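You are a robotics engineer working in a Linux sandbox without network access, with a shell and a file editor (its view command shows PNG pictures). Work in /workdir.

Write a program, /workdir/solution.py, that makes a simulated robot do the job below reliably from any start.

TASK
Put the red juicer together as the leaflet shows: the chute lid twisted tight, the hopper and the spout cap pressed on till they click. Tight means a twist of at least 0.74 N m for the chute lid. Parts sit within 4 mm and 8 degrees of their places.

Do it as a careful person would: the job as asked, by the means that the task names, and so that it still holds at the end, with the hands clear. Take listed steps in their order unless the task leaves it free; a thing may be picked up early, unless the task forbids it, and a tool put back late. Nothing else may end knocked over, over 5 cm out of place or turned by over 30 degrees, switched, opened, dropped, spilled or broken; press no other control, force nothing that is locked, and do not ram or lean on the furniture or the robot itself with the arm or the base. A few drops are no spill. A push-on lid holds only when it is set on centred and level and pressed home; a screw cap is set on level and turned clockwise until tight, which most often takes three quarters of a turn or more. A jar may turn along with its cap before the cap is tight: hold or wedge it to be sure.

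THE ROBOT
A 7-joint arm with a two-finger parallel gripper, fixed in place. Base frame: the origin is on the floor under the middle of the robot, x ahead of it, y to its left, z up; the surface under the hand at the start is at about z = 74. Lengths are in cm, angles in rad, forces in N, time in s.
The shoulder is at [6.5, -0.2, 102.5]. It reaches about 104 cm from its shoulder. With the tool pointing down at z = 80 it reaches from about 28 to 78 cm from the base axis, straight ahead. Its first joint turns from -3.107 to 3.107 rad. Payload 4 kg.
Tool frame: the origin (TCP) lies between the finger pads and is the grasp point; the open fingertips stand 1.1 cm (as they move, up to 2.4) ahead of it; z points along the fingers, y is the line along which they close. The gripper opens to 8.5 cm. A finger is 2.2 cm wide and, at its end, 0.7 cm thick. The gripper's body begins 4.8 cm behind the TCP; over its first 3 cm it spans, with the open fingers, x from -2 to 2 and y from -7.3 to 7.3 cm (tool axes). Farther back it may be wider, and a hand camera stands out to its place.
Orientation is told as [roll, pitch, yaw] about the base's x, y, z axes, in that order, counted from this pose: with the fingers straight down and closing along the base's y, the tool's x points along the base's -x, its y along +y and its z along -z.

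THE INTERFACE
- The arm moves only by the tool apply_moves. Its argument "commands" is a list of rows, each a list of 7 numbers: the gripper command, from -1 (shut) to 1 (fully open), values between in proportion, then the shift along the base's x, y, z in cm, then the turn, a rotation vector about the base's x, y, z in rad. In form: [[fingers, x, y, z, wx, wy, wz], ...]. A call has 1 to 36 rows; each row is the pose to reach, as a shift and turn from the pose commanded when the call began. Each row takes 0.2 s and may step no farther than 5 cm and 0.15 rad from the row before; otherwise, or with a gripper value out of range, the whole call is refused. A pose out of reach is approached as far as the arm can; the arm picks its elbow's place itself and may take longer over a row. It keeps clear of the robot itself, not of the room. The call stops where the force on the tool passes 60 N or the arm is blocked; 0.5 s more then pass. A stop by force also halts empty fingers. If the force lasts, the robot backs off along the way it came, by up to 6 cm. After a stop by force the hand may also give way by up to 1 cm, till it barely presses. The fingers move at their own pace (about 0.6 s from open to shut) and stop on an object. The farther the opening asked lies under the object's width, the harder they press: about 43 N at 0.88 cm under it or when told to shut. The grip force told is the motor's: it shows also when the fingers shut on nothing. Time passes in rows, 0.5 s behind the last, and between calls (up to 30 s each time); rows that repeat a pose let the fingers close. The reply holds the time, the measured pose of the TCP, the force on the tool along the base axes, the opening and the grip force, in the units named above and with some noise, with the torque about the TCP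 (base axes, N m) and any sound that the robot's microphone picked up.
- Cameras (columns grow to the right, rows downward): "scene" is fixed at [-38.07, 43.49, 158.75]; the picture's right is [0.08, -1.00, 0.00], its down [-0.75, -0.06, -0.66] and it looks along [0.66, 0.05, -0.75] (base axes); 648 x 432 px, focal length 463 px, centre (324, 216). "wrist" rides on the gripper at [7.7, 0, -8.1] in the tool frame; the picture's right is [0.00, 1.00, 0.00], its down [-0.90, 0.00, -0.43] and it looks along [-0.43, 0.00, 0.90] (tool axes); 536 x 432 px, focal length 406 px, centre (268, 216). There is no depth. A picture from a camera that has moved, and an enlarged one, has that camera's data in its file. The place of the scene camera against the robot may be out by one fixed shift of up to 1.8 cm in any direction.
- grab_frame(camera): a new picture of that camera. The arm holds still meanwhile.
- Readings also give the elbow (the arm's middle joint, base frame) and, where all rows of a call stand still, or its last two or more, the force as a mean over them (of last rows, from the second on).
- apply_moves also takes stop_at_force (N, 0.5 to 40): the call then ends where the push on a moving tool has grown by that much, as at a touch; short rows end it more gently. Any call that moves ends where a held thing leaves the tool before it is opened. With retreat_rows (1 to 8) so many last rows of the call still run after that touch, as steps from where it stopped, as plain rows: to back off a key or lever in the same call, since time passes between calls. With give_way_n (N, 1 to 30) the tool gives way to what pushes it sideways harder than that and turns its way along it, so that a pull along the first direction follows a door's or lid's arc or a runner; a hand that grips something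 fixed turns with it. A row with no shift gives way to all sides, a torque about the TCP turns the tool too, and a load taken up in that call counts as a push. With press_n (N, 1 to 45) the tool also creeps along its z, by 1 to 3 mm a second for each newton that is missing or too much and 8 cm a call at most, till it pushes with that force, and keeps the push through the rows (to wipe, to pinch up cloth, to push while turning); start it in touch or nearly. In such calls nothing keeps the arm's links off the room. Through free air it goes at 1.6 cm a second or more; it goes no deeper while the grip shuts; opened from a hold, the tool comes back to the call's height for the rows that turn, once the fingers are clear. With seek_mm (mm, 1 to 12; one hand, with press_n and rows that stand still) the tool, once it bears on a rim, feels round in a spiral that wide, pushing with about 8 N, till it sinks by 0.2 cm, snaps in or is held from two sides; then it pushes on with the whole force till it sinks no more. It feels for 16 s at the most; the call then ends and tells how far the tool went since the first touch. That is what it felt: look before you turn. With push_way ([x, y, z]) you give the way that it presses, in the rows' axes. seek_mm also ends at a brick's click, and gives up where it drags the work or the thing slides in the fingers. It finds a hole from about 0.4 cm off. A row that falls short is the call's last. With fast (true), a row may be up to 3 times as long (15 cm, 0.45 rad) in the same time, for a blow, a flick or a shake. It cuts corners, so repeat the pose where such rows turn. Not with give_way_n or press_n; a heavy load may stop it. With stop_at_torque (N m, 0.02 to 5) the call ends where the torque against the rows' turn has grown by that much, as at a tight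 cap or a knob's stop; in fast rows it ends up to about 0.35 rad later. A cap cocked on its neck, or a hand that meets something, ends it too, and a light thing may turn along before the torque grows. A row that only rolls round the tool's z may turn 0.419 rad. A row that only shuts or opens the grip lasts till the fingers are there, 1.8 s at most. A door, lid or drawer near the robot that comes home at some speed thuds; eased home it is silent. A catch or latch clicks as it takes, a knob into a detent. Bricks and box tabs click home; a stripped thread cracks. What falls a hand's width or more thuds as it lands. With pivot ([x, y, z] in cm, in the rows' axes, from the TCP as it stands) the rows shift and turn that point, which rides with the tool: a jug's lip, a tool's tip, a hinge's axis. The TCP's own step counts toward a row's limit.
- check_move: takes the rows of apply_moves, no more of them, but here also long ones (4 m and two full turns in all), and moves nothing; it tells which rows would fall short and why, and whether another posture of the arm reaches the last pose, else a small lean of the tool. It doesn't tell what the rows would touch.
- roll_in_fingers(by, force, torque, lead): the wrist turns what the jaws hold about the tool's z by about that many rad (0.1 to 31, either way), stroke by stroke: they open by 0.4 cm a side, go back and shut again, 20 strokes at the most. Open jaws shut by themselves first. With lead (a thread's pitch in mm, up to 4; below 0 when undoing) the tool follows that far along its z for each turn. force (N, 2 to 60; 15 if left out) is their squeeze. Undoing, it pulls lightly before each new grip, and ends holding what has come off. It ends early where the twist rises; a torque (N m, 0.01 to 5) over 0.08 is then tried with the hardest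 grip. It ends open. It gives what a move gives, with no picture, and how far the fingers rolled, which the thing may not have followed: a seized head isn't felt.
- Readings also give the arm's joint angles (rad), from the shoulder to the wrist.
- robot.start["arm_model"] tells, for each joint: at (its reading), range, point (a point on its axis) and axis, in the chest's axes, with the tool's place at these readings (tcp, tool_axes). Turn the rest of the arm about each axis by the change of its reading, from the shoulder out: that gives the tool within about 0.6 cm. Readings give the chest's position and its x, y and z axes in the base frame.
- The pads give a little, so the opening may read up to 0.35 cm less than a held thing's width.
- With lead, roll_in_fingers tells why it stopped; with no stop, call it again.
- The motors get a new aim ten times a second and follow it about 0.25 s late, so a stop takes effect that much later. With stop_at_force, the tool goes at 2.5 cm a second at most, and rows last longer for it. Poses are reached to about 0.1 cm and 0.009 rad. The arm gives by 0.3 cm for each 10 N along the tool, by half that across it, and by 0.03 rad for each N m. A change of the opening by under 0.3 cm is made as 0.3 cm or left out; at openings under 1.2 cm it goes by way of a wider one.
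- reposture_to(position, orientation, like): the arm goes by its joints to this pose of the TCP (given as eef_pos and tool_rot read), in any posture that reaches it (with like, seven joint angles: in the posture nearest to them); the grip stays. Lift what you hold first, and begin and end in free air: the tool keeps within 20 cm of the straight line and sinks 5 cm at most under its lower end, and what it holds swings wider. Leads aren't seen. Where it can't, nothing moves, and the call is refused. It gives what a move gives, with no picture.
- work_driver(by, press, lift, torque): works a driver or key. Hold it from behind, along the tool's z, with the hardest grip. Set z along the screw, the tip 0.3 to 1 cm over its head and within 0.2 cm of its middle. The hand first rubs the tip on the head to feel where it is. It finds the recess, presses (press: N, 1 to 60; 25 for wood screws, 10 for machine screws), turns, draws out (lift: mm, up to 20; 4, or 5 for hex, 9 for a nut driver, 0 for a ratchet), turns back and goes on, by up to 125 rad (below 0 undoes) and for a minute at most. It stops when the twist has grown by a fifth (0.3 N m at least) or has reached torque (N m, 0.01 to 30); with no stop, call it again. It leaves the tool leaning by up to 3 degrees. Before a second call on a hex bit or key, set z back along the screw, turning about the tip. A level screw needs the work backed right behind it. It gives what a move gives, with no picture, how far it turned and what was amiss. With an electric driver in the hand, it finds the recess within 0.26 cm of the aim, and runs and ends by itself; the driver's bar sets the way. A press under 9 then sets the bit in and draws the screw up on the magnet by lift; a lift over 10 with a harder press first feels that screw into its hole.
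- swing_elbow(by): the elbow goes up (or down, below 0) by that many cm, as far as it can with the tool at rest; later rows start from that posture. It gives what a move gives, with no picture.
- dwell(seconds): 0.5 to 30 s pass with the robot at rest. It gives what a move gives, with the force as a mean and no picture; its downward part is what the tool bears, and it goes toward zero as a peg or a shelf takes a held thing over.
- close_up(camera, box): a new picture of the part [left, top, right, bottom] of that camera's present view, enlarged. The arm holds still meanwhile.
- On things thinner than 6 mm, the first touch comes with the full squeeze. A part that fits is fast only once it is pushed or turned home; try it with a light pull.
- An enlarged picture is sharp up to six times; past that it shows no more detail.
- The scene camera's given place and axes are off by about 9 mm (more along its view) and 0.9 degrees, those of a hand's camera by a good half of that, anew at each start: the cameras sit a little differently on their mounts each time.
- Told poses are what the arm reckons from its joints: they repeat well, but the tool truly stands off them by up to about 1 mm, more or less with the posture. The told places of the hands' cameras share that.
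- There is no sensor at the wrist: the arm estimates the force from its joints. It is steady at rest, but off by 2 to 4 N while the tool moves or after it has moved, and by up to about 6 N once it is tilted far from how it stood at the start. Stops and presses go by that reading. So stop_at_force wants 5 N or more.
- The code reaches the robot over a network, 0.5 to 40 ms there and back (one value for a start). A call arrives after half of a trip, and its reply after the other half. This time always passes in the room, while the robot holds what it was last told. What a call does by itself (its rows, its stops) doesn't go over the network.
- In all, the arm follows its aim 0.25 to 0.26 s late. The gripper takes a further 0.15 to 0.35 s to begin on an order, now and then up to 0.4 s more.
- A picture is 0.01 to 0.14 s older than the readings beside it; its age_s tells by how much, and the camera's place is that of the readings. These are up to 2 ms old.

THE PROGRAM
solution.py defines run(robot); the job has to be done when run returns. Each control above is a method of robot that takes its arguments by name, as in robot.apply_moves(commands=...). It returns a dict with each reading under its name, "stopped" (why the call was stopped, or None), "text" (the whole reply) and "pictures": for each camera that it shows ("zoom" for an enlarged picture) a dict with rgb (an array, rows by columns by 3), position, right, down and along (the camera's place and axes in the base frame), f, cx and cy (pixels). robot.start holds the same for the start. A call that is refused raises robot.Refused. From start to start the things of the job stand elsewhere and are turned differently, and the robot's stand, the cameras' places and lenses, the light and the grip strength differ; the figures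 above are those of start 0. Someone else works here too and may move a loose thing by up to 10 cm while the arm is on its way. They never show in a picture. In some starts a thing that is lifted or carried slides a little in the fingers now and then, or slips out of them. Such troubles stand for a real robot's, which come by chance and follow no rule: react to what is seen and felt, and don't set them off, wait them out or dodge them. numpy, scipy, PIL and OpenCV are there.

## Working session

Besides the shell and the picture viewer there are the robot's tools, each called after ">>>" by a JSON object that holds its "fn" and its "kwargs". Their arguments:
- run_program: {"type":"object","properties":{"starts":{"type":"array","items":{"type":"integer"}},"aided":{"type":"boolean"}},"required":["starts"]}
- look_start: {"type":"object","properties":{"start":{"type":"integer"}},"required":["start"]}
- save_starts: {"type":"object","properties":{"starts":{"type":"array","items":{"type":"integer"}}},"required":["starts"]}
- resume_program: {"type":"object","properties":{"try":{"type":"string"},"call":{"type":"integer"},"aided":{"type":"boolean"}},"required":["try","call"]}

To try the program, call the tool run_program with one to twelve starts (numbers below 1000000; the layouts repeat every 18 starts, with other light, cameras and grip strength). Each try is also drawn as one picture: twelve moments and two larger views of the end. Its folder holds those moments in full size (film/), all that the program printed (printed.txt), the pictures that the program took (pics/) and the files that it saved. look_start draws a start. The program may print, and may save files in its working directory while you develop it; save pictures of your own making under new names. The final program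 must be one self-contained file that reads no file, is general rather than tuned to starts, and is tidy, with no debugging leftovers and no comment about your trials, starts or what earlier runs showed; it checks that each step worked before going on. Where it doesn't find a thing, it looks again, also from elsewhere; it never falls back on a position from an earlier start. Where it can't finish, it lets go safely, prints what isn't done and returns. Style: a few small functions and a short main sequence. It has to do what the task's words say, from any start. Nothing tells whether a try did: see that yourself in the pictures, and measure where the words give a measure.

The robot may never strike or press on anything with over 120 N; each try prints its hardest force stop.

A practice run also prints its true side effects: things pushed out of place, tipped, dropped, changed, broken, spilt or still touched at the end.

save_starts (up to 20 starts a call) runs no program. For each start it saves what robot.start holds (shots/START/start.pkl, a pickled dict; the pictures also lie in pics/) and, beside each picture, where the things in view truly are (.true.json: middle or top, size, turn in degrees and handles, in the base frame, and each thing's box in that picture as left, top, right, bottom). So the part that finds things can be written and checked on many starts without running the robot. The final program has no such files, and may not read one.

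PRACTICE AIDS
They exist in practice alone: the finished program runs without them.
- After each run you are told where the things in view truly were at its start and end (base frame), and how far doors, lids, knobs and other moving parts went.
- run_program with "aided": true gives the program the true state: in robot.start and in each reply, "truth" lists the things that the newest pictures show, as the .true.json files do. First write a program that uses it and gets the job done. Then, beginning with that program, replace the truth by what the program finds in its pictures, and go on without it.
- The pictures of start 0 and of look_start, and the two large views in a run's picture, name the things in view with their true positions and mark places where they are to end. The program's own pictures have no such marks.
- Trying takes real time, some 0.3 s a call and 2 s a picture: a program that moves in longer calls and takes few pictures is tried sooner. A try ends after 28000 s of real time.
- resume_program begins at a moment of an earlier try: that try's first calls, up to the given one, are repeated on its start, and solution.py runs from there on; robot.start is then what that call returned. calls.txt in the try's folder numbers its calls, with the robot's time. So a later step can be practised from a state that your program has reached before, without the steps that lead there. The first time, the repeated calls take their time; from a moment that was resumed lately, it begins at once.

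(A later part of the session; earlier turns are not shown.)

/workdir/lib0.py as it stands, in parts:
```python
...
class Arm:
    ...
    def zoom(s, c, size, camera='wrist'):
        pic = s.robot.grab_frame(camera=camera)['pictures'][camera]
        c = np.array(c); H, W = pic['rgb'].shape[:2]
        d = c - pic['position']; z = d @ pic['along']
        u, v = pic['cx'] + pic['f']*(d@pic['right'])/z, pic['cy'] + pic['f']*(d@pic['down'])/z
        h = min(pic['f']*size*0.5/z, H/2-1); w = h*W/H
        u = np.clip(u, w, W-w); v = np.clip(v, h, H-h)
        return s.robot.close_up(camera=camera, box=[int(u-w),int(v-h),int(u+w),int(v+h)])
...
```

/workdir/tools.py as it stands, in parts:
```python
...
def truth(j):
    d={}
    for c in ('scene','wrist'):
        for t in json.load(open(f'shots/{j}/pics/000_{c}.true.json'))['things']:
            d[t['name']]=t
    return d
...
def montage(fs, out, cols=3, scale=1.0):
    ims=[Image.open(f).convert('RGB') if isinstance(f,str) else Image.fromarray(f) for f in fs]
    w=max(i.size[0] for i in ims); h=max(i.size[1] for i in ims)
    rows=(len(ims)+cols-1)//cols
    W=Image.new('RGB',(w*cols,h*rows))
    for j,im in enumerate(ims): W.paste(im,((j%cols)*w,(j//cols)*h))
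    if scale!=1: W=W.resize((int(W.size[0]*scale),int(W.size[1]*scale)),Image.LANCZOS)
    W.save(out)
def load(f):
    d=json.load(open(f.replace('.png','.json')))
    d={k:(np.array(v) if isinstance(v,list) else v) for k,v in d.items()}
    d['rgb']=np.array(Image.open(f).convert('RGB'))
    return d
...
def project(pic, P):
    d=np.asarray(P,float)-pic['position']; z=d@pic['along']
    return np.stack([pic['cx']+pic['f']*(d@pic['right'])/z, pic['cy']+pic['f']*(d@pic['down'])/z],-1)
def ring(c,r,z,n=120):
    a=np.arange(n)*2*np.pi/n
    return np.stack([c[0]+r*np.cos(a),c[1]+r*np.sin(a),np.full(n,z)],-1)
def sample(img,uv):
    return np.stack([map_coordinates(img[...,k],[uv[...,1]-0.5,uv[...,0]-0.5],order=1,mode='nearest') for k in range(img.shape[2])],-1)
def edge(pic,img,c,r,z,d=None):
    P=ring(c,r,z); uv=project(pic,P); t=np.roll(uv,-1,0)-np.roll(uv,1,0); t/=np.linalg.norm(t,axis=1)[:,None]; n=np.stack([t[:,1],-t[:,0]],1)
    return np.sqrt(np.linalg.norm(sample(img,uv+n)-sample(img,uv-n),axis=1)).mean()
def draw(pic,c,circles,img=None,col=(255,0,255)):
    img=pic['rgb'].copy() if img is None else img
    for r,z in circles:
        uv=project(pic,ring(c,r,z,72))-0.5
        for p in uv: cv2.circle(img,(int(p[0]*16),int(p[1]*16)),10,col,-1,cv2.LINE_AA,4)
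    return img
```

>>> {"fn": "run_program", "kwargs": {"starts": [0], "aided": true}}

```text
start 0: the program ran to its end; ended at 119 s after 165 calls; force stops 0; side effects: none; picture: runs/007_start0/film.png
truly, at the start (base frame, cm): motor base middle [26.0, 39.8, 82.2], turned -45.0 degrees; juice beaker middle [33.7, 56.2, 78.8], turned 15.0 degrees; pulp beaker middle [41.1, 43.9, 78.8], turned 143.0 degrees; froth sieve middle [66.6, 34.0, 75.5], turned 1.0 degrees; shaft seal middle [51.3, 39.3, 74.7], turned 144.0 degrees; juicing bowl middle [-1.1, 67.0, 77.6], turned 46.0 degrees; wiper cage middle [6.6, 54.3, 76.5], turned -40.0 degrees; cone strainer middle [19.6, 67.2, 76.8], turned -54.0 degrees; screw auger middle [52.7, 50.5, 78.4], turned 134.0 degrees; food pusher middle [45.8, 10.6, 79.6], turned -17.0 degrees; spout cap middle [12.7, 38.8, 75.0], turned -153.0 degrees; chute lid middle [59.2, 20.0, 79.6], turned -125.0 degrees; feed hopper middle [39.1, 19.0, 76.2], turned 48.0 degrees
truly, at the end (base frame, cm): motor base middle [26.0, 39.8, 82.2], turned -45.0 degrees; juice beaker middle [33.7, 56.2, 78.8], turned 15.0 degrees; pulp beaker middle [41.1, 43.9, 78.8], turned 143.0 degrees; froth sieve middle [66.6, 34.0, 75.5], turned 1.0 degrees; shaft seal middle [51.3, 39.3, 74.7], turned 144.0 degrees; juicing bowl middle [-1.1, 67.0, 77.6], turned 46.0 degrees; wiper cage middle [6.6, 54.3, 76.5], turned -40.0 degrees; cone strainer middle [19.6, 67.2, 76.8], turned -54.0 degrees; screw auger middle [52.7, 50.5, 78.4], turned 134.0 degrees; food pusher middle [45.8, 10.6, 79.6], turned -17.0 degrees; spout cap middle [12.7, 38.8, 75.0], turned -153.0 degrees; chute lid middle [59.2, 20.0, 79.6], turned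 -125.0 degrees; feed hopper middle [39.1, 19.0, 76.2], turned 48.0 degrees; green tray right inner wall middle [-6.5, 76.5, 74.1], turned to -0.0 degrees (shut 90.0, open 0.0); green tray right wall top middle [-8.4, 78.5, 74.1], turned to -0.0 degrees (shut 90.0, open 0.0); green tray right front ear middle [-16.4, 75.1, 74.1], turned to -0.0 degrees (shut 90.0, open 0.0)
truly, parts that move: green tray right inner wall turns from 90 (shut) to 0 (open) degrees: -0 at the start, -0 to -0 on the way, -0 at the end; green tray right wall top turns from 90 (shut) to 0 (open) degrees: -0 at the start, -0 to -0 on the way, -0 at the end; green tray right front ear turns from 90 (shut) to 0 (open) degrees: -0 at the start, -0 to -0 on the way, -0 at the end
0.002, -0.337, 2.517]
short [ 66.39  24.21 100.94] -> [60.34, 33.68, 100.83] [-0.002, -0.337, 2.48] F [0.2, 0.9, 1.7] T [-0.33, -0.12, 0.01] w 8.52 0.2 stop None q [ 0.43  1.15  0.36  0.08 -0.69  2.06 -1.2 ] t 86.4
VIEW shaft seal -1.5 45 [60.34, 33.68, 100.83] [-0.002, -0.337, 2.48]
short [ 77.89  16.85 100.94] -> [60.45, 33.48, 100.89] [-0.003, -0.335, 2.48] F [0.2, 0.9, 1.5] T [-0.4, -0.18, 0.04] w 8.52 0.1 stop None q [ 0.42  1.15  0.36  0.07 -0.68  2.07 -1.19] t 87.2
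VIEW froth sieve -1.5 45 [60.45, 33.48, 100.89] [-0.003, -0.335, 2.48]
short [ 66.06   5.06 100.94] -> [61.28, 26.9, 100.78] [-0.007, -0.344, 2.374] F [-0.5, 0.7, 0.4] T [-0.1, -0.16, -0.09] w 8.52 0.0 stop stopped in row 4: the arm was blocked (forearm on something outside); the commanded pose is now the measured one q [ 0.38  0.96  0.34  0.53 -0.58  1.86 -1.04] t 88.6
VIEW chute lid -1.5 45 [61.28, 26.9, 100.78] [-0.007, -0.344, 2.374]
short [ 50.17   2.54 100.94] -> [60.77, 26.49, 100.8] [-0.007, -0.347, 2.375] F [-0.2, 0.5, 0.4] T [-0.13, -0.18, -0.06] w 8.52 0.1 stop stopped in row 2: the arm was blocked; the commanded pose is now the measured one q [ 0.38  0.93  0.34  0.58 -0.57  1.84 -1.02] t 89.5
VIEW feed hopper -1.5 45 [60.77, 26.49, 100.8] [-0.007, -0.347, 2.375]
short [ 51.14  -4.94 100.94] -> [60.44, 26.02, 100.66] [-0.007, -0.344, 2.368] F [-0.7, 1.7, 0.1] T [-0.41, -0.15, 0.01] w 8.52 0.0 stop stopped in row 2: the arm was blocked; the commanded pose is now the measured one q [ 0.39  0.91  0.34  0.64 -0.56  1.81 -1.01] t 90.3
VIEW food pusher -1.5 45 [60.44, 26.02, 100.66] [-0.007, -0.344, 2.368]
VIEW food pusher 2.8 62 [39.78, 11.05, 98.17] [0.0, -0.041, -0.071]
VIEW feed hopper 2.8 62 [31.45, 17.62, 98.31] [-0.007, -0.047, 0.176]
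VIEW chute lid 2.8 62 [53.31, 19.91, 98.14] [0.007, -0.035, 0.019]
VIEW froth sieve 2.8 62 [58.49, 32.63, 98.28] [-0.004, -0.049, 0.164]
VIEW shaft seal 2.8 62 [43.25, 36.17, 98.29] [0.005, -0.045, 0.377]
VIEW screw auger 2.8 62 [46.84, 47.43, 98.26] [-0.004, -0.038, 0.482]
VIEW pulp beaker 2.8 62 [35.68, 40.53, 98.28] [0.002, -0.051, 0.553]
VIEW juice beaker 2.8 62 [29.1, 51.74, 98.24] [-0.003, -0.038, 0.77]
VIEW motor base 2.8 62 [20.39, 34.35, 104.17] [0.003, -0.049, 0.768]
VIEW spout cap 2.8 62 [8.48, 31.42, 98.3] [-0.007, -0.045, 1.061]
VIEW cone strainer 2.8 62 [15.75, 60.8, 98.27] [0.007, -0.035, 1.024]
VIEW wiper cage 2.8 62 [4.06, 47.12, 98.25] [-0.003, -0.054, 1.222]
VIEW juicing bowl 2.8 62 [-2.86, 60.19, 98.21] [0.001, -0.037, 1.332]
```

```bash
cd /workdir && python3 -c "
from tools import *
names=list(truth(0))
for n in names:
    print('%-14s'%n,' '.join('%3d'%np.hypot(truth(j)[n]['centre'][0]-6,truth(j)[n]['centre'][1]) if n in truth(j) else '  ?' for j in range(18)))
fs=sorted(glob.glob('runs/007_start0/pics/*zoom.png'))
print(len(fs))
montage(fs[13:39],'pics/m0.png',7,0.55)
"; grep -c VIEW runs/007_start0/printed.txt; grep -E "short|^no" runs/007_start0/printed.txt | cut -c1-150
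```

```text
motor base      44  51  51  50  48  47  47  41  51  52  47  54  46  44  44  42  52  42
juice beaker    62  69  77  72  65  62  66  68  71  68  62  74  68  61  61  63  81  60
pulp beaker     56  70  71  63  67  69  68  53  73  65  60  70  56  56  50  53  68  56
froth sieve     69  56  64  64  70  57  76  66  65  70  75  68  74  74  76  70  70  75
shaft seal      59  43  57  44  56  55  58  39  61  63  60  60  53  61  68  48  79  50
juicing bowl    67  75  69  76  66  64  63  68  68  68  70  80  72  70  73  68  79  63
wiper cage      54  58  57  61  48  50  50  53  60  52  46  60  60  55  56  54  61  50
cone strainer   68  72  70  71  66  68  61  66  75  70  63  70  70  78  70  67  69  59
screw auger     68  70  82  68  75  63  79  52  81  68  73  87  63  71  62  71  67  76
food pusher     41  41  53  43  77  58  52  67  57  58  53  58  61  52  40  52  44  48
spout cap       39  50  66  47  38  39  58  55  40  43  38  47  54  54  35  61  41  31
chute lid       56  54  81  55   ?  80  64  53  70  81  65  71  73  55  52  54  57  60
feed hopper     38  44  48  43  54  45  46  38  51  54  50  48  43  40  34  38  41  39
52
52
short [62.64 42.41 98.53] -> [61.5, 39.2, 98.49] [0.004, -0.077, -1.166] F [0.2, 0.6, 0.6] T [-0.26, -0.17, -0.09] w 8.52 0.1 stop None q [ 0.63  1.18
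short [47.48 56.06 98.53] -> [47.0, 54.27, 98.45] [0.005, -0.08, -0.839] F [-0.3, -1.7, 0.6] T [0.04, -0.16, 0.03] w 8.52 0.0 stop None q [ 0.94  1.18
short [11.37 69.48 98.53] -> [10.96, 67.92, 98.5] [0.007, -0.077, -0.271] F [-0.3, -0.3, 1.2] T [0.05, -0.11, 0.11] w 8.52 0.1 stop None q [ 1.52  1.2
short [ 17.05  70.23 100.94] -> [19.92, 63.28, 101.76] [0.018, -0.262, -3.14] F [1.0, 0.0, 1.4] T [-0.02, -0.15, 0.02] w 8.52 0.2 stop None q [ 1.25  
short [ 38.68  64.73 100.94] -> [30.35, 58.57, 100.92] [-0.002, -0.342, 3.138] F [1.3, -0.2, 0.9] T [-0.11, -0.15, 0.07] w 8.52 0.0 stop None q [ 1.05
short [ 49.66  49.69 100.94] -> [48.8, 46.74, 102.0] [-0.003, -0.342, 2.76] F [0.4, 0.3, -0.3] T [-0.38, -0.22, -0.03] w 8.52 0.0 stop None q [ 0.7   
short [ 66.46  39.47 100.94] -> [58.95, 35.88, 100.83] [-0.002, -0.337, 2.517] F [0.1, -0.1, 1.0] T [-0.29, -0.22, 0.0] w 8.52 0.1 stop None q [ 0.47 
short [ 66.39  24.21 100.94] -> [60.34, 33.68, 100.83] [-0.002, -0.337, 2.48] F [0.2, 0.9, 1.7] T [-0.33, -0.12, 0.01] w 8.52 0.2 stop None q [ 0.43  
short [ 77.89  16.85 100.94] -> [60.45, 33.48, 100.89] [-0.003, -0.335, 2.48] F [0.2, 0.9, 1.5] T [-0.4, -0.18, 0.04] w 8.52 0.1 stop None q [ 0.42  1
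short [ 66.06   5.06 100.94] -> [61.28, 26.9, 100.78] [-0.007, -0.344, 2.374] F [-0.5, 0.7, 0.4] T [-0.1, -0.16, -0.09] w 8.52 0.0 stop stopped in row
short [ 50.17   2.54 100.94] -> [60.77, 26.49, 100.8] [-0.007, -0.347, 2.375] F [-0.2, 0.5, 0.4] T [-0.13, -0.18, -0.06] w 8.52 0.1 stop stopped in ro
short [ 51.14  -4.94 100.94] -> [60.44, 26.02, 100.66] [-0.007, -0.344, 2.368] F [-0.7, 1.7, 0.1] T [-0.41, -0.15, 0.01] w 8.52 0.0 stop stopped in ro
```

View /workdir/pics/m0.png

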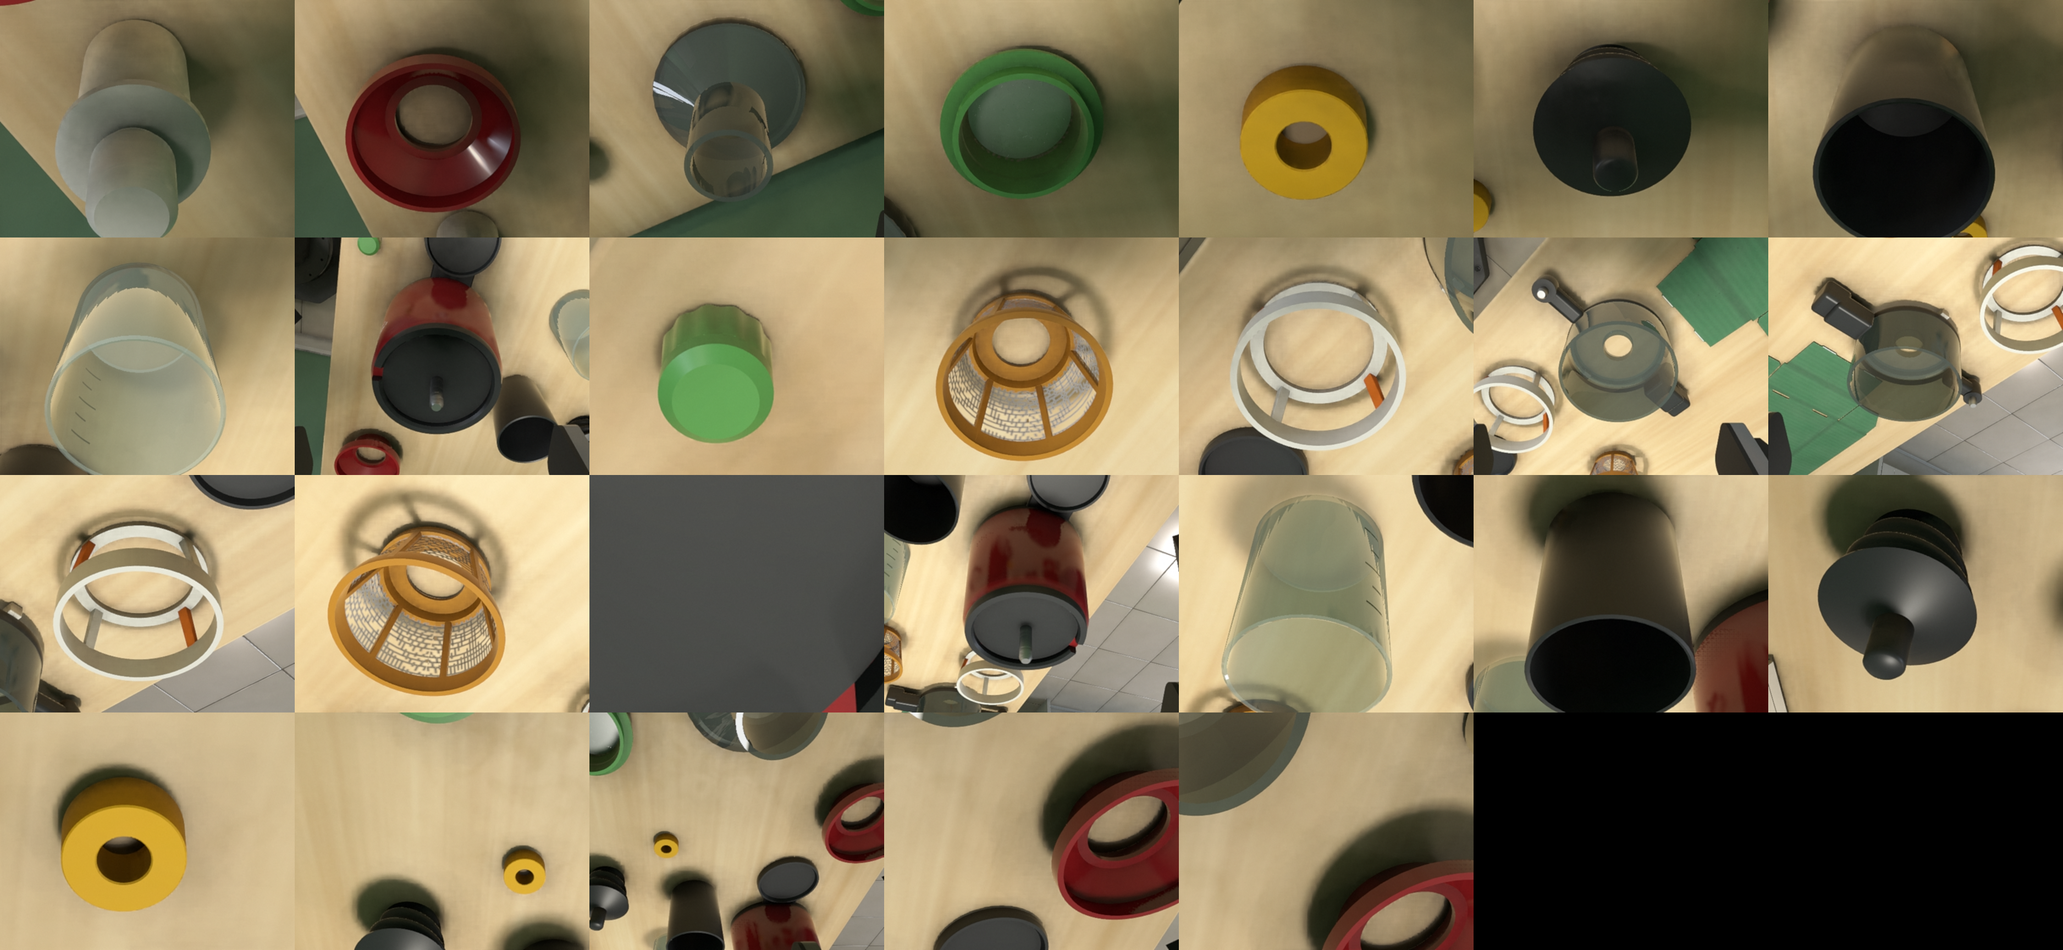

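>>> {"fn": "save_starts", "kwargs": {"starts": [18,19,20,21,22,23,24,25,26,27,28,29,30,31,32,33,34,35]}}

```text
shots/18: start.pkl, pics/000_scene.true.json, pics/000_wrist.true.json
shots/19: start.pkl, pics/000_scene.true.json, pics/000_wrist.true.json
shots/20: start.pkl, pics/000_scene.true.json, pics/000_wrist.true.json
shots/21: start.pkl, pics/000_scene.true.json, pics/000_wrist.true.json
shots/22: start.pkl, pics/000_scene.true.json, pics/000_wrist.true.json
shots/23: start.pkl, pics/000_scene.true.json, pics/000_wrist.true.json
shots/24: start.pkl, pics/000_scene.true.json, pics/000_wrist.true.json
shots/25: start.pkl, pics/000_scene.true.json, pics/000_wrist.true.json
shots/26: start.pkl, pics/000_scene.true.json, pics/000_wrist.true.json
shots/27: start.pkl, pics/000_scene.true.json, pics/000_wrist.true.json
shots/28: start.pkl, pics/000_scene.true.json, pics/000_wrist.true.json
shots/29: start.pkl, pics/000_scene.true.json, pics/000_wrist.true.json
shots/30: start.pkl, pics/000_scene.true.json, pics/000_wrist.true.json
shots/31: start.pkl, pics/000_scene.true.json, pics/000_wrist.true.json
shots/32: start.pkl, pics/000_scene.true.json, pics/000_wrist.true.json
shots/33: start.pkl, pics/000_scene.true.json, pics/000_wrist.true.json
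shots/34: start.pkl, pics/000_scene.true.json, pics/000_wrist.true.json
shots/35: start.pkl, pics/000_scene.true.json, pics/000_wrist.true.json
```

```bash
cd /workdir && python3 -c "
from tools import *
for j in range(18):
    a,b=truth(j),truth(j+18)
    s=pickle.load(open(f'shots/{j+18}/start.pkl','rb'))
    print(j,a['motor base']['centre'],b['motor base']['centre'],b['motor base']['yaw'],a['screw auger']['centre'],b['screw auger']['centre'],s['eef_pos'],np.round(s['pictures']['scene']['position']))
"
cat > ba.py <<'EOF'
from tools import *
import re, ast
from scipy.spatial.transform import Rotation as Rot
from scipy.optimize import least_squares
fs=sorted(glob.glob('runs/007_start0/pics/*zoom.png'))
V=[l for l in open('runs/007_start0/printed.txt') if l.startswith('VIEW')]
views={}
for f,l in zip(fs,V):
    n=' '.join(l.split()[1:3]); p=load(f); p['img']=gaussian_filter(p['rgb'].astype(float),(1,1,0)); p['f_']=f
    views.setdefault(n,[]).append(p)
T=truth(0)
def corrected(pic,x):
    A=np.stack([pic['right'],pic['down'],pic['along']],1)
    u,_,vt=np.linalg.svd(A); A=u@vt
    B=A@Rot.from_rotvec(x[3:6]).as_matrix()
    q=dict(pic); q['position']=pic['position']+A@x[:3]; q['right'],q['down'],q['along']=B.T
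    if len(x)>6: q['f']=pic['f']*(1+x[6])
    return q
def match(pic,c,r,z,w):
    P=ring(c,r,z,90); uv=project(pic,P); t=np.roll(uv,-1,0)-np.roll(uv,1,0); t/=np.linalg.norm(t,axis=1)[:,None]; n=np.stack([t[:,1],-t[:,0]],1)
    s=np.arange(-w,w+.1,0.5)
    prof=sample(pic['img'],uv[:,None]+n[:,None]*s[None,:,None])
    g=np.linalg.norm(np.gradient(prof,axis=1),axis=2)*2
    k=g[:,1:-1].argmax(1)+1; i=np.arange(len(k)); a,b,c_=g[i,k-1],g[i,k],g[i,k+1]
    off=s[k]+0.5*np.clip((a-c_)/(2*(a-2*b+c_)-1e-9),-1,1)
    H,W=pic['rgb'].shape[:2]
    ok=(b>3)&(b>=a)&(b>=c_)&(uv[:,0]>w)&(uv[:,0]<W-w)&(uv[:,1]>w)&(uv[:,1]<H-w)
    return uv+n*off[:,None],n,ok
if __name__=='__main__':
    M={'pulp beaker':(4.0,83.5),'hopper':None,'feed hopper':(4.95,78.4),'wiper cage':(5.35,79),'shaft seal':(1.6,75.4),'screw auger':(3.75,78.6),'cone strainer':(4.45,79.6),'juice beaker':(4.0,83.5)}
    M={k:v for k,v in M.items() if v}
    # per view coarse: find image shift
    obs=[]
    for n,(r,z) in M.items():
        for p in views[n]:
            c=np.array(T[n]['centre'][:2]); uv=project(p,[[*c,z]])[0]
            if not(150<uv[0]<390 and 100<uv[1]<330): continue
            imgb=gaussian_filter(p['rgb'].astype(float),(2,2,0)); best=None
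            for dx in np.arange(-1,1.01,.1):
                for dy in np.arange(-1,1.01,.1):
                    for k in (1.0,1.025):
                        s=edge(p,imgb,c+(dx,dy),r*k,z)+ (edge(p,imgb,c+(dx,dy),(r-0.3)*k,z)*0.7 if n not in('shaft seal','screw auger') else 0)
                        if best is None or s>best[0]: best=(s,dx,dy,r*k)
            x=np.array([c[0]+best[1],c[1]+best[2],best[3],z])
            for w in (6,4,3,3):
                q,nn,ok=match(p,x[:2],x[2],x[3],w)
                x[:3]=least_squares(lambda y:((project(p,ring(y[:2],y[2],z,90))-q)*nn).sum(1)[ok],x[:3],loss='cauchy',f_scale=0.5).x
            e=((project(p,ring(x[:2],x[2],z,90))-q)*nn).sum(1)[ok]
            print(n,np.round(x[:2]-c,2),round(x[2],3),ok.sum(),np.median(abs(e)).round(2))
            obs.append((n,p,q,nn,ok))
    names=list(M)
    def res(x):
        out=[]
        for n,p,q,nn,ok in obs:
            y=x[7+4*names.index(n):][:4]
            pc=corrected(p,x[:7])
            out.append(((project(pc,ring(y[:2],y[2],y[3],90))-q)*nn).sum(1)[ok]*30/p['f'])
        return np.concatenate(out+[[x[6]*FW]])
    for FW in (1000,0.01):
        x0=np.concatenate([np.zeros(7)]+[[*T[n]['centre'][:2],*M[n]] for n in names])
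        x=least_squares(res,x0,loss='soft_l1',f_scale=0.03).x
        print(np.round(x[:7],4),np.median(abs(res(x))))
        for i,n in enumerate(names): y=x[7+4*i:][:4]; print(n,np.round(y[:2]-T[n]['centre'][:2],3),np.round(y[2:],3))
        if FW==1000: np.save('cal0.npy',x[:6])
EOF
python3 ba.py
```

```text
0 [26.0, 39.8, 82.2] [26.0, 39.8, 82.2] -45.0 [52.7, 50.5, 78.4] [52.7, 50.5, 78.4] [14.52, 43.66, 103.0] [-63.  92. 167.]
1 [26.4, 46.9, 82.2] [26.4, 46.9, 82.2] -46.0 [59.4, 45.7, 78.4] [59.4, 45.7, 78.4] [33.84, 31.15, 103.4] [-31.  58. 166.]
2 [35.0, 42.4, 82.2] [35.0, 42.4, 82.2] -47.0 [80.7, 35.3, 78.4] [80.7, 35.3, 78.4] [48.05, 20.21, 104.11] [-68.  56. 232.]
3 [26.0, 46.9, 82.2] [26.0, 46.9, 82.2] -45.0 [60.7, 40.8, 78.4] [60.7, 40.8, 78.4] [22.46, 35.84, 113.02] [-52.  60. 141.]
4 [40.5, 33.6, 82.2] [40.5, 33.6, 82.2] -44.0 [75.9, 27.6, 78.4] [75.9, 27.6, 78.4] [31.74, 33.28, 105.57] [-17.  84. 147.]
5 [36.6, 36.3, 82.2] [36.6, 36.3, 82.2] -45.0 [48.1, 47.5, 78.4] [48.1, 47.5, 78.4] [38.22, 20.82, 108.66] [-33.  55. 148.]
6 [36.6, 36.3, 82.2] [36.6, 36.3, 82.2] -45.0 [80.8, 26.5, 78.4] [80.8, 26.5, 78.4] [42.41, 4.22, 106.06] [-59.  90. 158.]
7 [22.9, 37.7, 82.2] [22.9, 37.7, 82.2] -45.0 [49.1, 29.6, 78.4] [49.0, 29.6, 78.4] [43.17, 16.09, 107.95] [-29.  84. 153.]
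8 [38.7, 39.2, 82.2] [38.7, 39.2, 82.2] -45.0 [75.7, 42.0, 78.4] [75.7, 42.0, 78.4] [37.96, 25.96, 112.65] [-31.  51. 148.]
9 [43.6, 36.3, 82.2] [43.6, 36.3, 82.2] -45.0 [68.8, 27.2, 78.4] [68.8, 27.2, 78.4] [33.94, 30.93, 110.85] [-57.  73. 159.]
10 [40.1, 32.7, 82.2] [40.1, 32.7, 82.2] -45.0 [66.3, 41.8, 78.4] [66.3, 41.8, 78.4] [18.44, 42.11, 107.01] [-43.  60. 190.]
11 [33.0, 46.9, 82.2] [33.0, 46.9, 82.2] -45.0 [78.8, 48.9, 78.4] [78.7, 48.9, 78.4] [30.07, 34.8, 103.21] [-21.  90. 154.]
12 [31.1, 39.4, 82.2] [31.1, 39.4, 82.2] -41.0 [45.0, 49.6, 78.4] [45.0, 49.6, 78.4] [10.17, 45.31, 103.6] [-22.  81. 155.]
13 [48.3, 14.4, 82.2] [48.3, 14.4, 82.2] -89.0 [77.2, 1.8, 78.4] [77.2, 1.8, 78.4] [47.83, 25.87, 107.36] [ 25. 104. 179.]
14 [45.8, 20.4, 82.2] [45.8, 20.4, 82.2] -92.0 [67.7, 9.1, 78.4] [67.7, 9.1, 78.4] [45.04, 9.68, 105.44] [  3.  68. 159.]
15 [23.9, 38.3, 82.2] [23.9, 38.3, 82.2] -45.0 [65.3, 40.4, 78.4] [65.3, 40.4, 78.4] [44.0, 10.48, 108.83] [-24.  56. 168.]
16 [28.1, 47.8, 82.2] [28.1, 47.8, 82.2] -44.0 [59.3, 41.8, 78.4] [59.3, 41.8, 78.4] [10.89, 40.48, 105.74] [-32.  89. 154.]
17 [33.0, 32.7, 82.2] [33.0, 32.7, 82.2] -45.0 [76.5, 28.6, 78.4] [76.5, 28.6, 78.4] [48.74, -5.41, 105.5] [-32.  65. 156.]
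pulp beaker [-0.66  0.2 ] 4.152 90 0.1
pulp beaker [-0.09 -0.73] 4.158 72 0.18
pulp beaker [ 0.59 -0.19] 4.155 73 0.14
feed hopper [-0.62  0.2 ] 5.022 59 0.55
feed hopper [-0.4 -0.8] 5.043 61 0.47
feed hopper [ 0.78 -0.38] 5.049 60 0.46
wiper cage [-0.61 -0.29] 5.523 90 0.07
wiper cage [ 0.37 -0.62] 5.546 90 0.27
wiper cage [-0.75  0.59] 5.545 90 0.29
wiper cage [0.66 0.27] 5.546 84 0.12
shaft seal [-0.7   0.23] 1.643 90 0.15
shaft seal [-0.32 -0.62] 1.646 88 0.17
shaft seal [0.12 0.74] 1.651 88 0.26
shaft seal [ 0.53 -0.28] 1.647 90 0.11
screw auger [-0.65  0.19] 3.915 90 0.08
screw auger [ 0.01 -0.77] 3.931 87 0.17
screw auger [-0.12  1.37] 3.948 85 0.5
screw auger [ 0.84 -0.22] 3.939 85 0.16
cone strainer [-0.62 -0.3 ] 4.556 54 0.53
cone strainer [ 0.54 -0.52] 4.546 54 0.57
cone strainer [-0.84  0.93] 4.57 59 0.51
cone strainer [0.91 0.62] 4.533 53 0.72
juice beaker [-0.73 -0.  ] 4.156 90 0.09
juice beaker [ 0.11 -0.71] 4.078 58 0.38
juice beaker [0.68 0.1 ] 4.107 57 0.38
[ 0.4496 -0.1075  0.7375  0.0078  0.0036  0.0075 -0.    ] 0.0187251133558407
pulp beaker [-0.064  0.052] [ 4.005 83.509]
feed hopper [ 0.022 -0.086] [ 4.837 78.648]
wiper cage [-0.04  0.03] [ 5.366 79.008]
shaft seal [-0.073  0.076] [ 1.605 75.337]
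screw auger [-0.007  0.029] [ 3.757 78.988]
cone strainer [ 0.021 -0.058] [ 4.329 80.16 ]
juice beaker [-0.098  0.036] [ 3.961 83.741]
[ 0.4292 -0.0286  1.3387  0.0112  0.0044  0.007  -0.0191] 0.018344655460234918
pulp beaker [-0.067  0.053] [ 3.983 83.49 ]
feed hopper [ 0.026 -0.084] [ 4.832 78.607]
wiper cage [-0.036  0.036] [ 5.363 78.962]
shaft seal [-0.063  0.075] [ 1.61  75.255]
screw auger [-0.001  0.032] [ 3.754 78.946]
cone strainer [ 0.022 -0.053] [ 4.316 80.129]
juice beaker [-0.101  0.034] [ 3.934 83.707]
```

```bash
cd /workdir && cat > rz.py <<'EOF'
from ba import *
import sys
from scipy.ndimage import maximum_filter
x=np.load('cal0.npy')
main={'motor base':[(6.5,87),(0.45,90.5)],'pulp beaker':[(4,83.5)],'juice beaker':[(4,83.5),(3.75,83.5)],'cone strainer':[(4.45,79.6),(4.1,79.6)],'wiper cage':[(5.36,79),(4.95,79)],'juicing bowl':[(5.9,81.2),(5.55,81.2)],'spout cap':[(0.9,76.1)],'feed hopper':[(4.95,78.4),(4.6,78.4)],'food pusher':[(2.8,81.7)],'chute lid':[(2.6,85.2),(2.25,85.2)],'froth sieve':[(3.55,77.1),(3.25,77.1)],'screw auger':[(3.75,79)],'shaft seal':[(1.6,75.4),(0.69,75.4)]}
ims=[]
for n in main:
    c0=np.array(T[n]['centre'][:2]); top=T[n]['foot_top_z'][1]
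    R=min(T[n]['size'][1]/2+0.3,7.3)
    rs=np.arange(0.3,R,0.025); zs=np.arange(73.8,top+0.3,0.05)
    tot=0;k=0
    if n=='juicing bowl':
        p=corrected(views[n][0],x); best=max((sum(edge(p,p['img'],c0+(dx,dy),r+dr,z) for r,z in main[n]),dx,dy,dr) for dx in np.arange(-.8,.8,.05) for dy in np.arange(-.8,.8,.05) for dr in (-.1,-.05,0,.05,.1)); c0=c0+best[1:3]; print('bowl axis',c0,best)
    for p in views[n]:
        p=corrected(p,x); uv=project(p,[[*c0,(74+top)/2]])[0]
        if not(150<uv[0]<390 and 100<uv[1]<330) or p['rgb'].std()<12: continue
        best=max((sum(edge(p,p['img'],c0+(dx,dy),r,z) for r,z in main[n]),dx,dy) for dx in np.arange(-.14,.15,.02) for dy in np.arange(-.14,.15,.02))
        c=c0+best[1:]
        a=np.arange(60)*2*np.pi/60
        P=np.stack(np.broadcast_arrays(c[0]+rs[None,:,None]*np.cos(a),c[1]+rs[None,:,None]*np.sin(a),zs[:,None,None]),-1)
        uv=project(p,P); t=np.roll(uv,-1,2)-np.roll(uv,1,2); t/=np.linalg.norm(t,axis=-1)[...,None]; nn=np.stack([t[...,1],-t[...,0]],-1)
        gx=np.gradient(p['img'],axis=1); gy=np.gradient(p['img'],axis=0)
        GX=sample(gx,uv); GY=sample(gy,uv)
        g=np.linalg.norm(GX*nn[...,:1]+GY*nn[...,1:],axis=-1)-1.5*np.linalg.norm(GX*t[...,:1]+GY*t[...,1:],axis=-1)
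        tot=tot+np.sqrt(np.clip(g,0,12)).mean(-1);k+=1
    tot/=k
    pk=np.argwhere((tot==maximum_filter(tot,(15,7)))&(tot>0.45*tot.max()))
    pk=sorted(pk,key=lambda q:-tot[tuple(q)])[:14]
    print(n,k,' '.join('(%.2f,%.2f|%.1f)'%(rs[j],zs[i]-74,tot[i,j]) for i,j in pk))
    im=cv2.resize(cv2.applyColorMap((255*tot/tot.max()).astype(np.uint8)[::-1],cv2.COLORMAP_INFERNO)[...,::-1],None,fx=1,fy=2)
    ims.append(np.ascontiguousarray(im))
montage(ims[1:],'pics/m0.png',6)
EOF
python3 rz.py
```

```text
motor base 4 (6.10,13.35|3.0) (0.38,16.55|2.8) (6.28,13.05|2.7) (5.28,12.55|2.7) (5.50,13.40|2.6) (5.25,13.15|2.5) (5.90,11.85|2.4) (5.63,12.70|2.2) (6.55,11.60|2.1) (0.53,12.35|1.9) (4.85,14.75|1.7) (5.65,11.10|1.7) (0.53,15.45|1.7) (6.63,8.40|1.5)
pulp beaker 4 (4.00,9.50|2.9) (3.75,9.50|2.6) (3.38,0.25|1.4)
juice beaker 4 (4.00,9.50|2.6) (3.75,9.50|2.1) (3.35,0.35|2.0) (3.55,-0.05|1.5) (3.10,2.85|1.3)
cone strainer 4 (4.40,5.70|2.2) (3.05,-0.15|2.0) (3.13,0.65|1.9) (1.65,-0.00|1.8) (3.85,4.75|1.7) (2.85,1.25|1.7) (4.10,5.70|1.6) (4.20,4.60|1.6) (3.38,0.20|1.6) (2.70,1.00|1.6) (4.08,4.40|1.5) (3.98,3.65|1.5) (2.73,2.20|1.5) (3.20,3.15|1.5)
wiper cage 4 (5.35,5.00|3.4) (4.95,5.00|3.2) (3.80,0.55|2.8) (4.75,0.40|2.8) (3.88,-0.20|2.4) (4.93,3.50|2.4) (5.28,3.05|2.3) (5.60,-0.05|2.2) (5.58,4.10|2.1) (4.60,1.45|1.9) (3.43,0.95|1.9) (3.68,1.35|1.8) (3.65,2.00|1.8) (4.78,4.35|1.7)
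bowl axis [-1.35 67.25] (np.float64(10.946811441032256), np.float64(-0.24999999999999956), np.float64(0.2500000000000009), 0.05)
juicing bowl 4 (5.90,7.20|3.1) (1.73,1.10|2.6) (1.58,0.45|2.5) (5.58,7.25|2.4) (5.60,1.10|2.2) (5.68,0.50|2.1) (5.95,1.75|2.1) (5.95,0.90|2.1) (1.80,-0.15|2.1) (5.30,2.50|1.6) (6.33,0.35|1.5) (5.33,-0.05|1.5) (5.15,-0.20|1.4)
spout cap 3 (1.20,1.75|2.9) (0.90,2.10|2.0) (1.33,0.20|1.9)
feed hopper 3 (5.10,4.20|2.3) (5.23,3.50|2.2) (5.03,2.65|2.2) (2.43,1.40|2.1) (4.73,4.25|2.1) (4.63,4.40|2.1) (2.10,0.75|2.0) (2.55,0.10|1.8) (3.05,1.40|1.7) (2.05,1.65|1.7) (3.20,-0.10|1.6) (4.45,3.50|1.3) (2.90,2.55|1.3) (4.20,3.85|1.1)
food pusher 3 (2.78,7.65|2.4) (1.20,11.45|2.0) (1.50,11.00|1.8) (1.45,8.35|1.5) (2.10,0.25|1.4) (2.25,0.70|1.4) (2.90,6.70|1.3) (1.65,8.80|1.3) (1.30,9.90|1.1) (3.08,5.20|1.1)
chute lid 3 (6.53,1.35|2.0) (2.60,11.25|1.8) (5.05,7.90|1.4) (4.93,8.50|1.4) (2.60,3.55|1.3) (6.08,3.30|1.3) (2.30,11.10|1.2) (1.88,10.00|1.2) (2.38,3.05|1.2) (5.83,4.40|1.2) (5.70,5.00|1.2) (5.35,6.55|1.2) (5.48,6.00|1.2) (2.90,8.90|1.2)
froth sieve 3 (4.35,1.80|2.3) (3.28,3.10|2.2) (3.65,3.10|1.9) (2.88,-0.10|1.8) (3.38,2.50|1.7) (3.53,1.35|1.6) (3.48,1.80|1.6) (3.70,-0.20|1.6) (3.70,2.45|1.5) (3.95,0.55|1.5) (3.13,1.90|1.5) (2.78,1.05|1.4) (3.08,2.45|1.4) (2.75,1.70|1.3)
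screw auger 4 (3.75,5.00|3.2) (0.95,8.70|2.2)
shaft seal 4 (0.70,1.40|3.5) (1.60,1.40|3.4) (1.63,0.15|1.9) (0.73,0.05|1.7)
```

View /workdir/pics/m0.png

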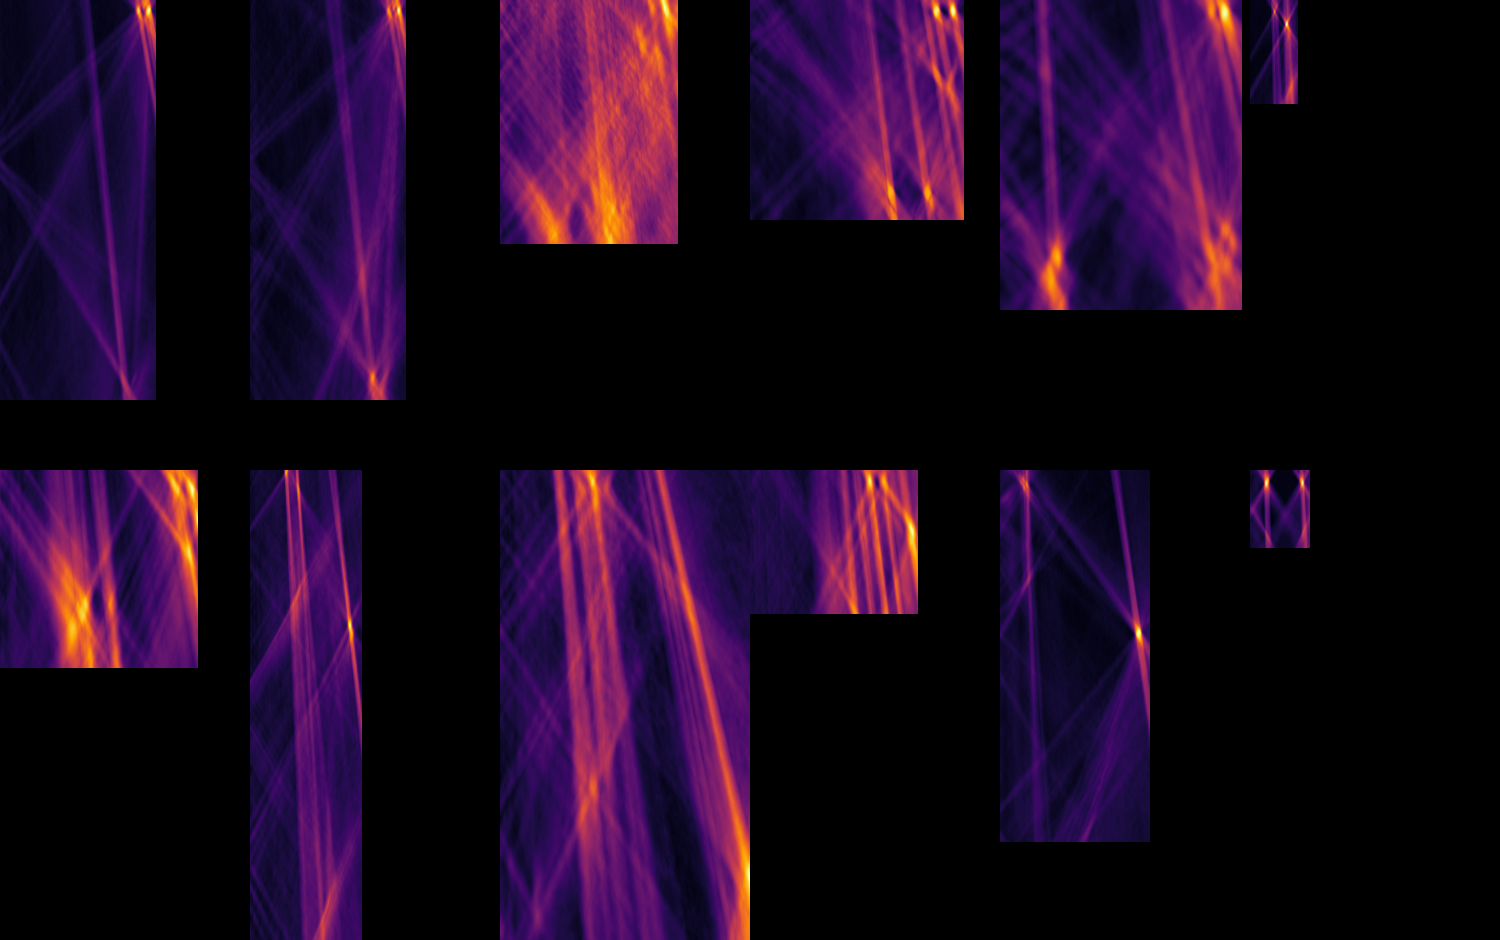

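```bash
cd /workdir && cat > ov.py <<'EOF'
from ba import *
import sys
x=np.load('cal0.npy')
def fit(n,c0,circles,free=True,show=None):
    vs=[]
    for p in views[n]:
        p=corrected(p,x); uv=project(p,[[*c0,74+circles[0][1]]])[0]
        if not(20<uv[0]<516 and 20<uv[1]<412) or p['rgb'].std()<12: continue
        best=max((sum(edge(p,p['img'],np.add(c0,(dx,dy)),r,z+74) for r,z in circles),dx,dy) for dx in np.arange(-.2,.21,.025) for dy in np.arange(-.2,.21,.025))
        vs.append([p,np.add(c0,best[1:])])
    C=np.array(circles,float)
    for it in range(3):
        for i in range(len(C)):
            best=max((sum(edge(p,p['img'],c,C[i,0]+dr,74+C[i,1]+dz) for p,c in vs),dr,dz) for dr in np.arange(-.06,.061,.02) for dz in (-.05,0,.05))
            C[i]+=best[1:]
        for v in vs:
            p,c=v
            best=max((sum(edge(p,p['img'],c+(dx,dy),r,z+74) for r,z in C),dx,dy) for dx in np.arange(-.04,.041,.02) for dy in np.arange(-.04,.041,.02)); v[1]=c+best[1:]
    print(n,[tuple(float(round(v,2)) for v in q) for q in C],[np.round(c,2) for p,c in vs])
    return [draw(p,c,[(r,z+74) for r,z in C]) for p,c in vs]
if __name__=='__main__':
    ims=[]
    b=np.array([26.0,39.8]); e=np.array([.7071,-.7071])
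    ims+=fit('motor base',b,[(6.1,13.35),(5.5,13.35),(5.3,12.5),(0.4,16.5),(6.28,13.05)])[:3]
    ims+=fit('motor base',b-11.9*e,[(4.2,1.2),(3.85,1.2)])[:1]
    ims+=fit('feed hopper',T['feed hopper']['centre'][:2],[(5.1,4.4),(4.7,4.4),(2.4,1.5),(3.05,1.5)])[:2]
    ims+=fit('chute lid',T['chute lid']['centre'][:2],[(6.5,1.35),(2.6,11.2),(2.3,11.2),(2.6,3.55)])[:2]
    ims+=fit('froth sieve',T['froth sieve']['centre'][:2],[(4.35,1.8),(3.28,3.1),(3.65,3.1)])[:2]
    ims+=fit('food pusher',T['food pusher']['centre'][:2],[(2.78,7.65),(1.2,11.3),(1.5,11.0)])[:2]
    montage(ims,'pics/m0.png',4,0.9)
EOF
python3 ov.py
```

```text
motor base [(6.14, 13.3), (5.52, 13.3), (5.32, 12.45), (0.42, 16.45), (6.18, 13.2)] [array([25.9, 39.9]), array([25.99, 39.8 ]), array([25.82, 39.94]), array([25.94, 39.84])]
motor base [(4.22, 1.15), (4.03, 1.35)] [array([17.63, 48.42]), array([17.91, 48.53]), array([17.47, 48.14])]
feed hopper [(5.08, 4.35), (4.72, 4.35), (2.4, 1.55), (3.03, 1.55)] [array([39.05, 19.08]), array([39.1 , 19.05]), array([38.9 , 19.04]), array([39.15, 19.08])]
chute lid [(6.54, 1.3), (2.6, 11.35), (2.26, 11.25), (2.6, 3.45)] [array([59.35, 20.04]), array([59.28, 20.14]), array([59.4 , 19.99])]
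froth sieve [(4.33, 1.85), (3.3, 3.1), (3.61, 3.1)] [array([66.59, 34.02]), array([66.59, 34.  ]), array([66.62, 34.08])]
food pusher [(2.8, 7.6), (1.2, 11.4), (1.5, 11.0)] [array([45.82, 10.64]), array([45.77, 10.73]), array([45.74, 10.56])]
```

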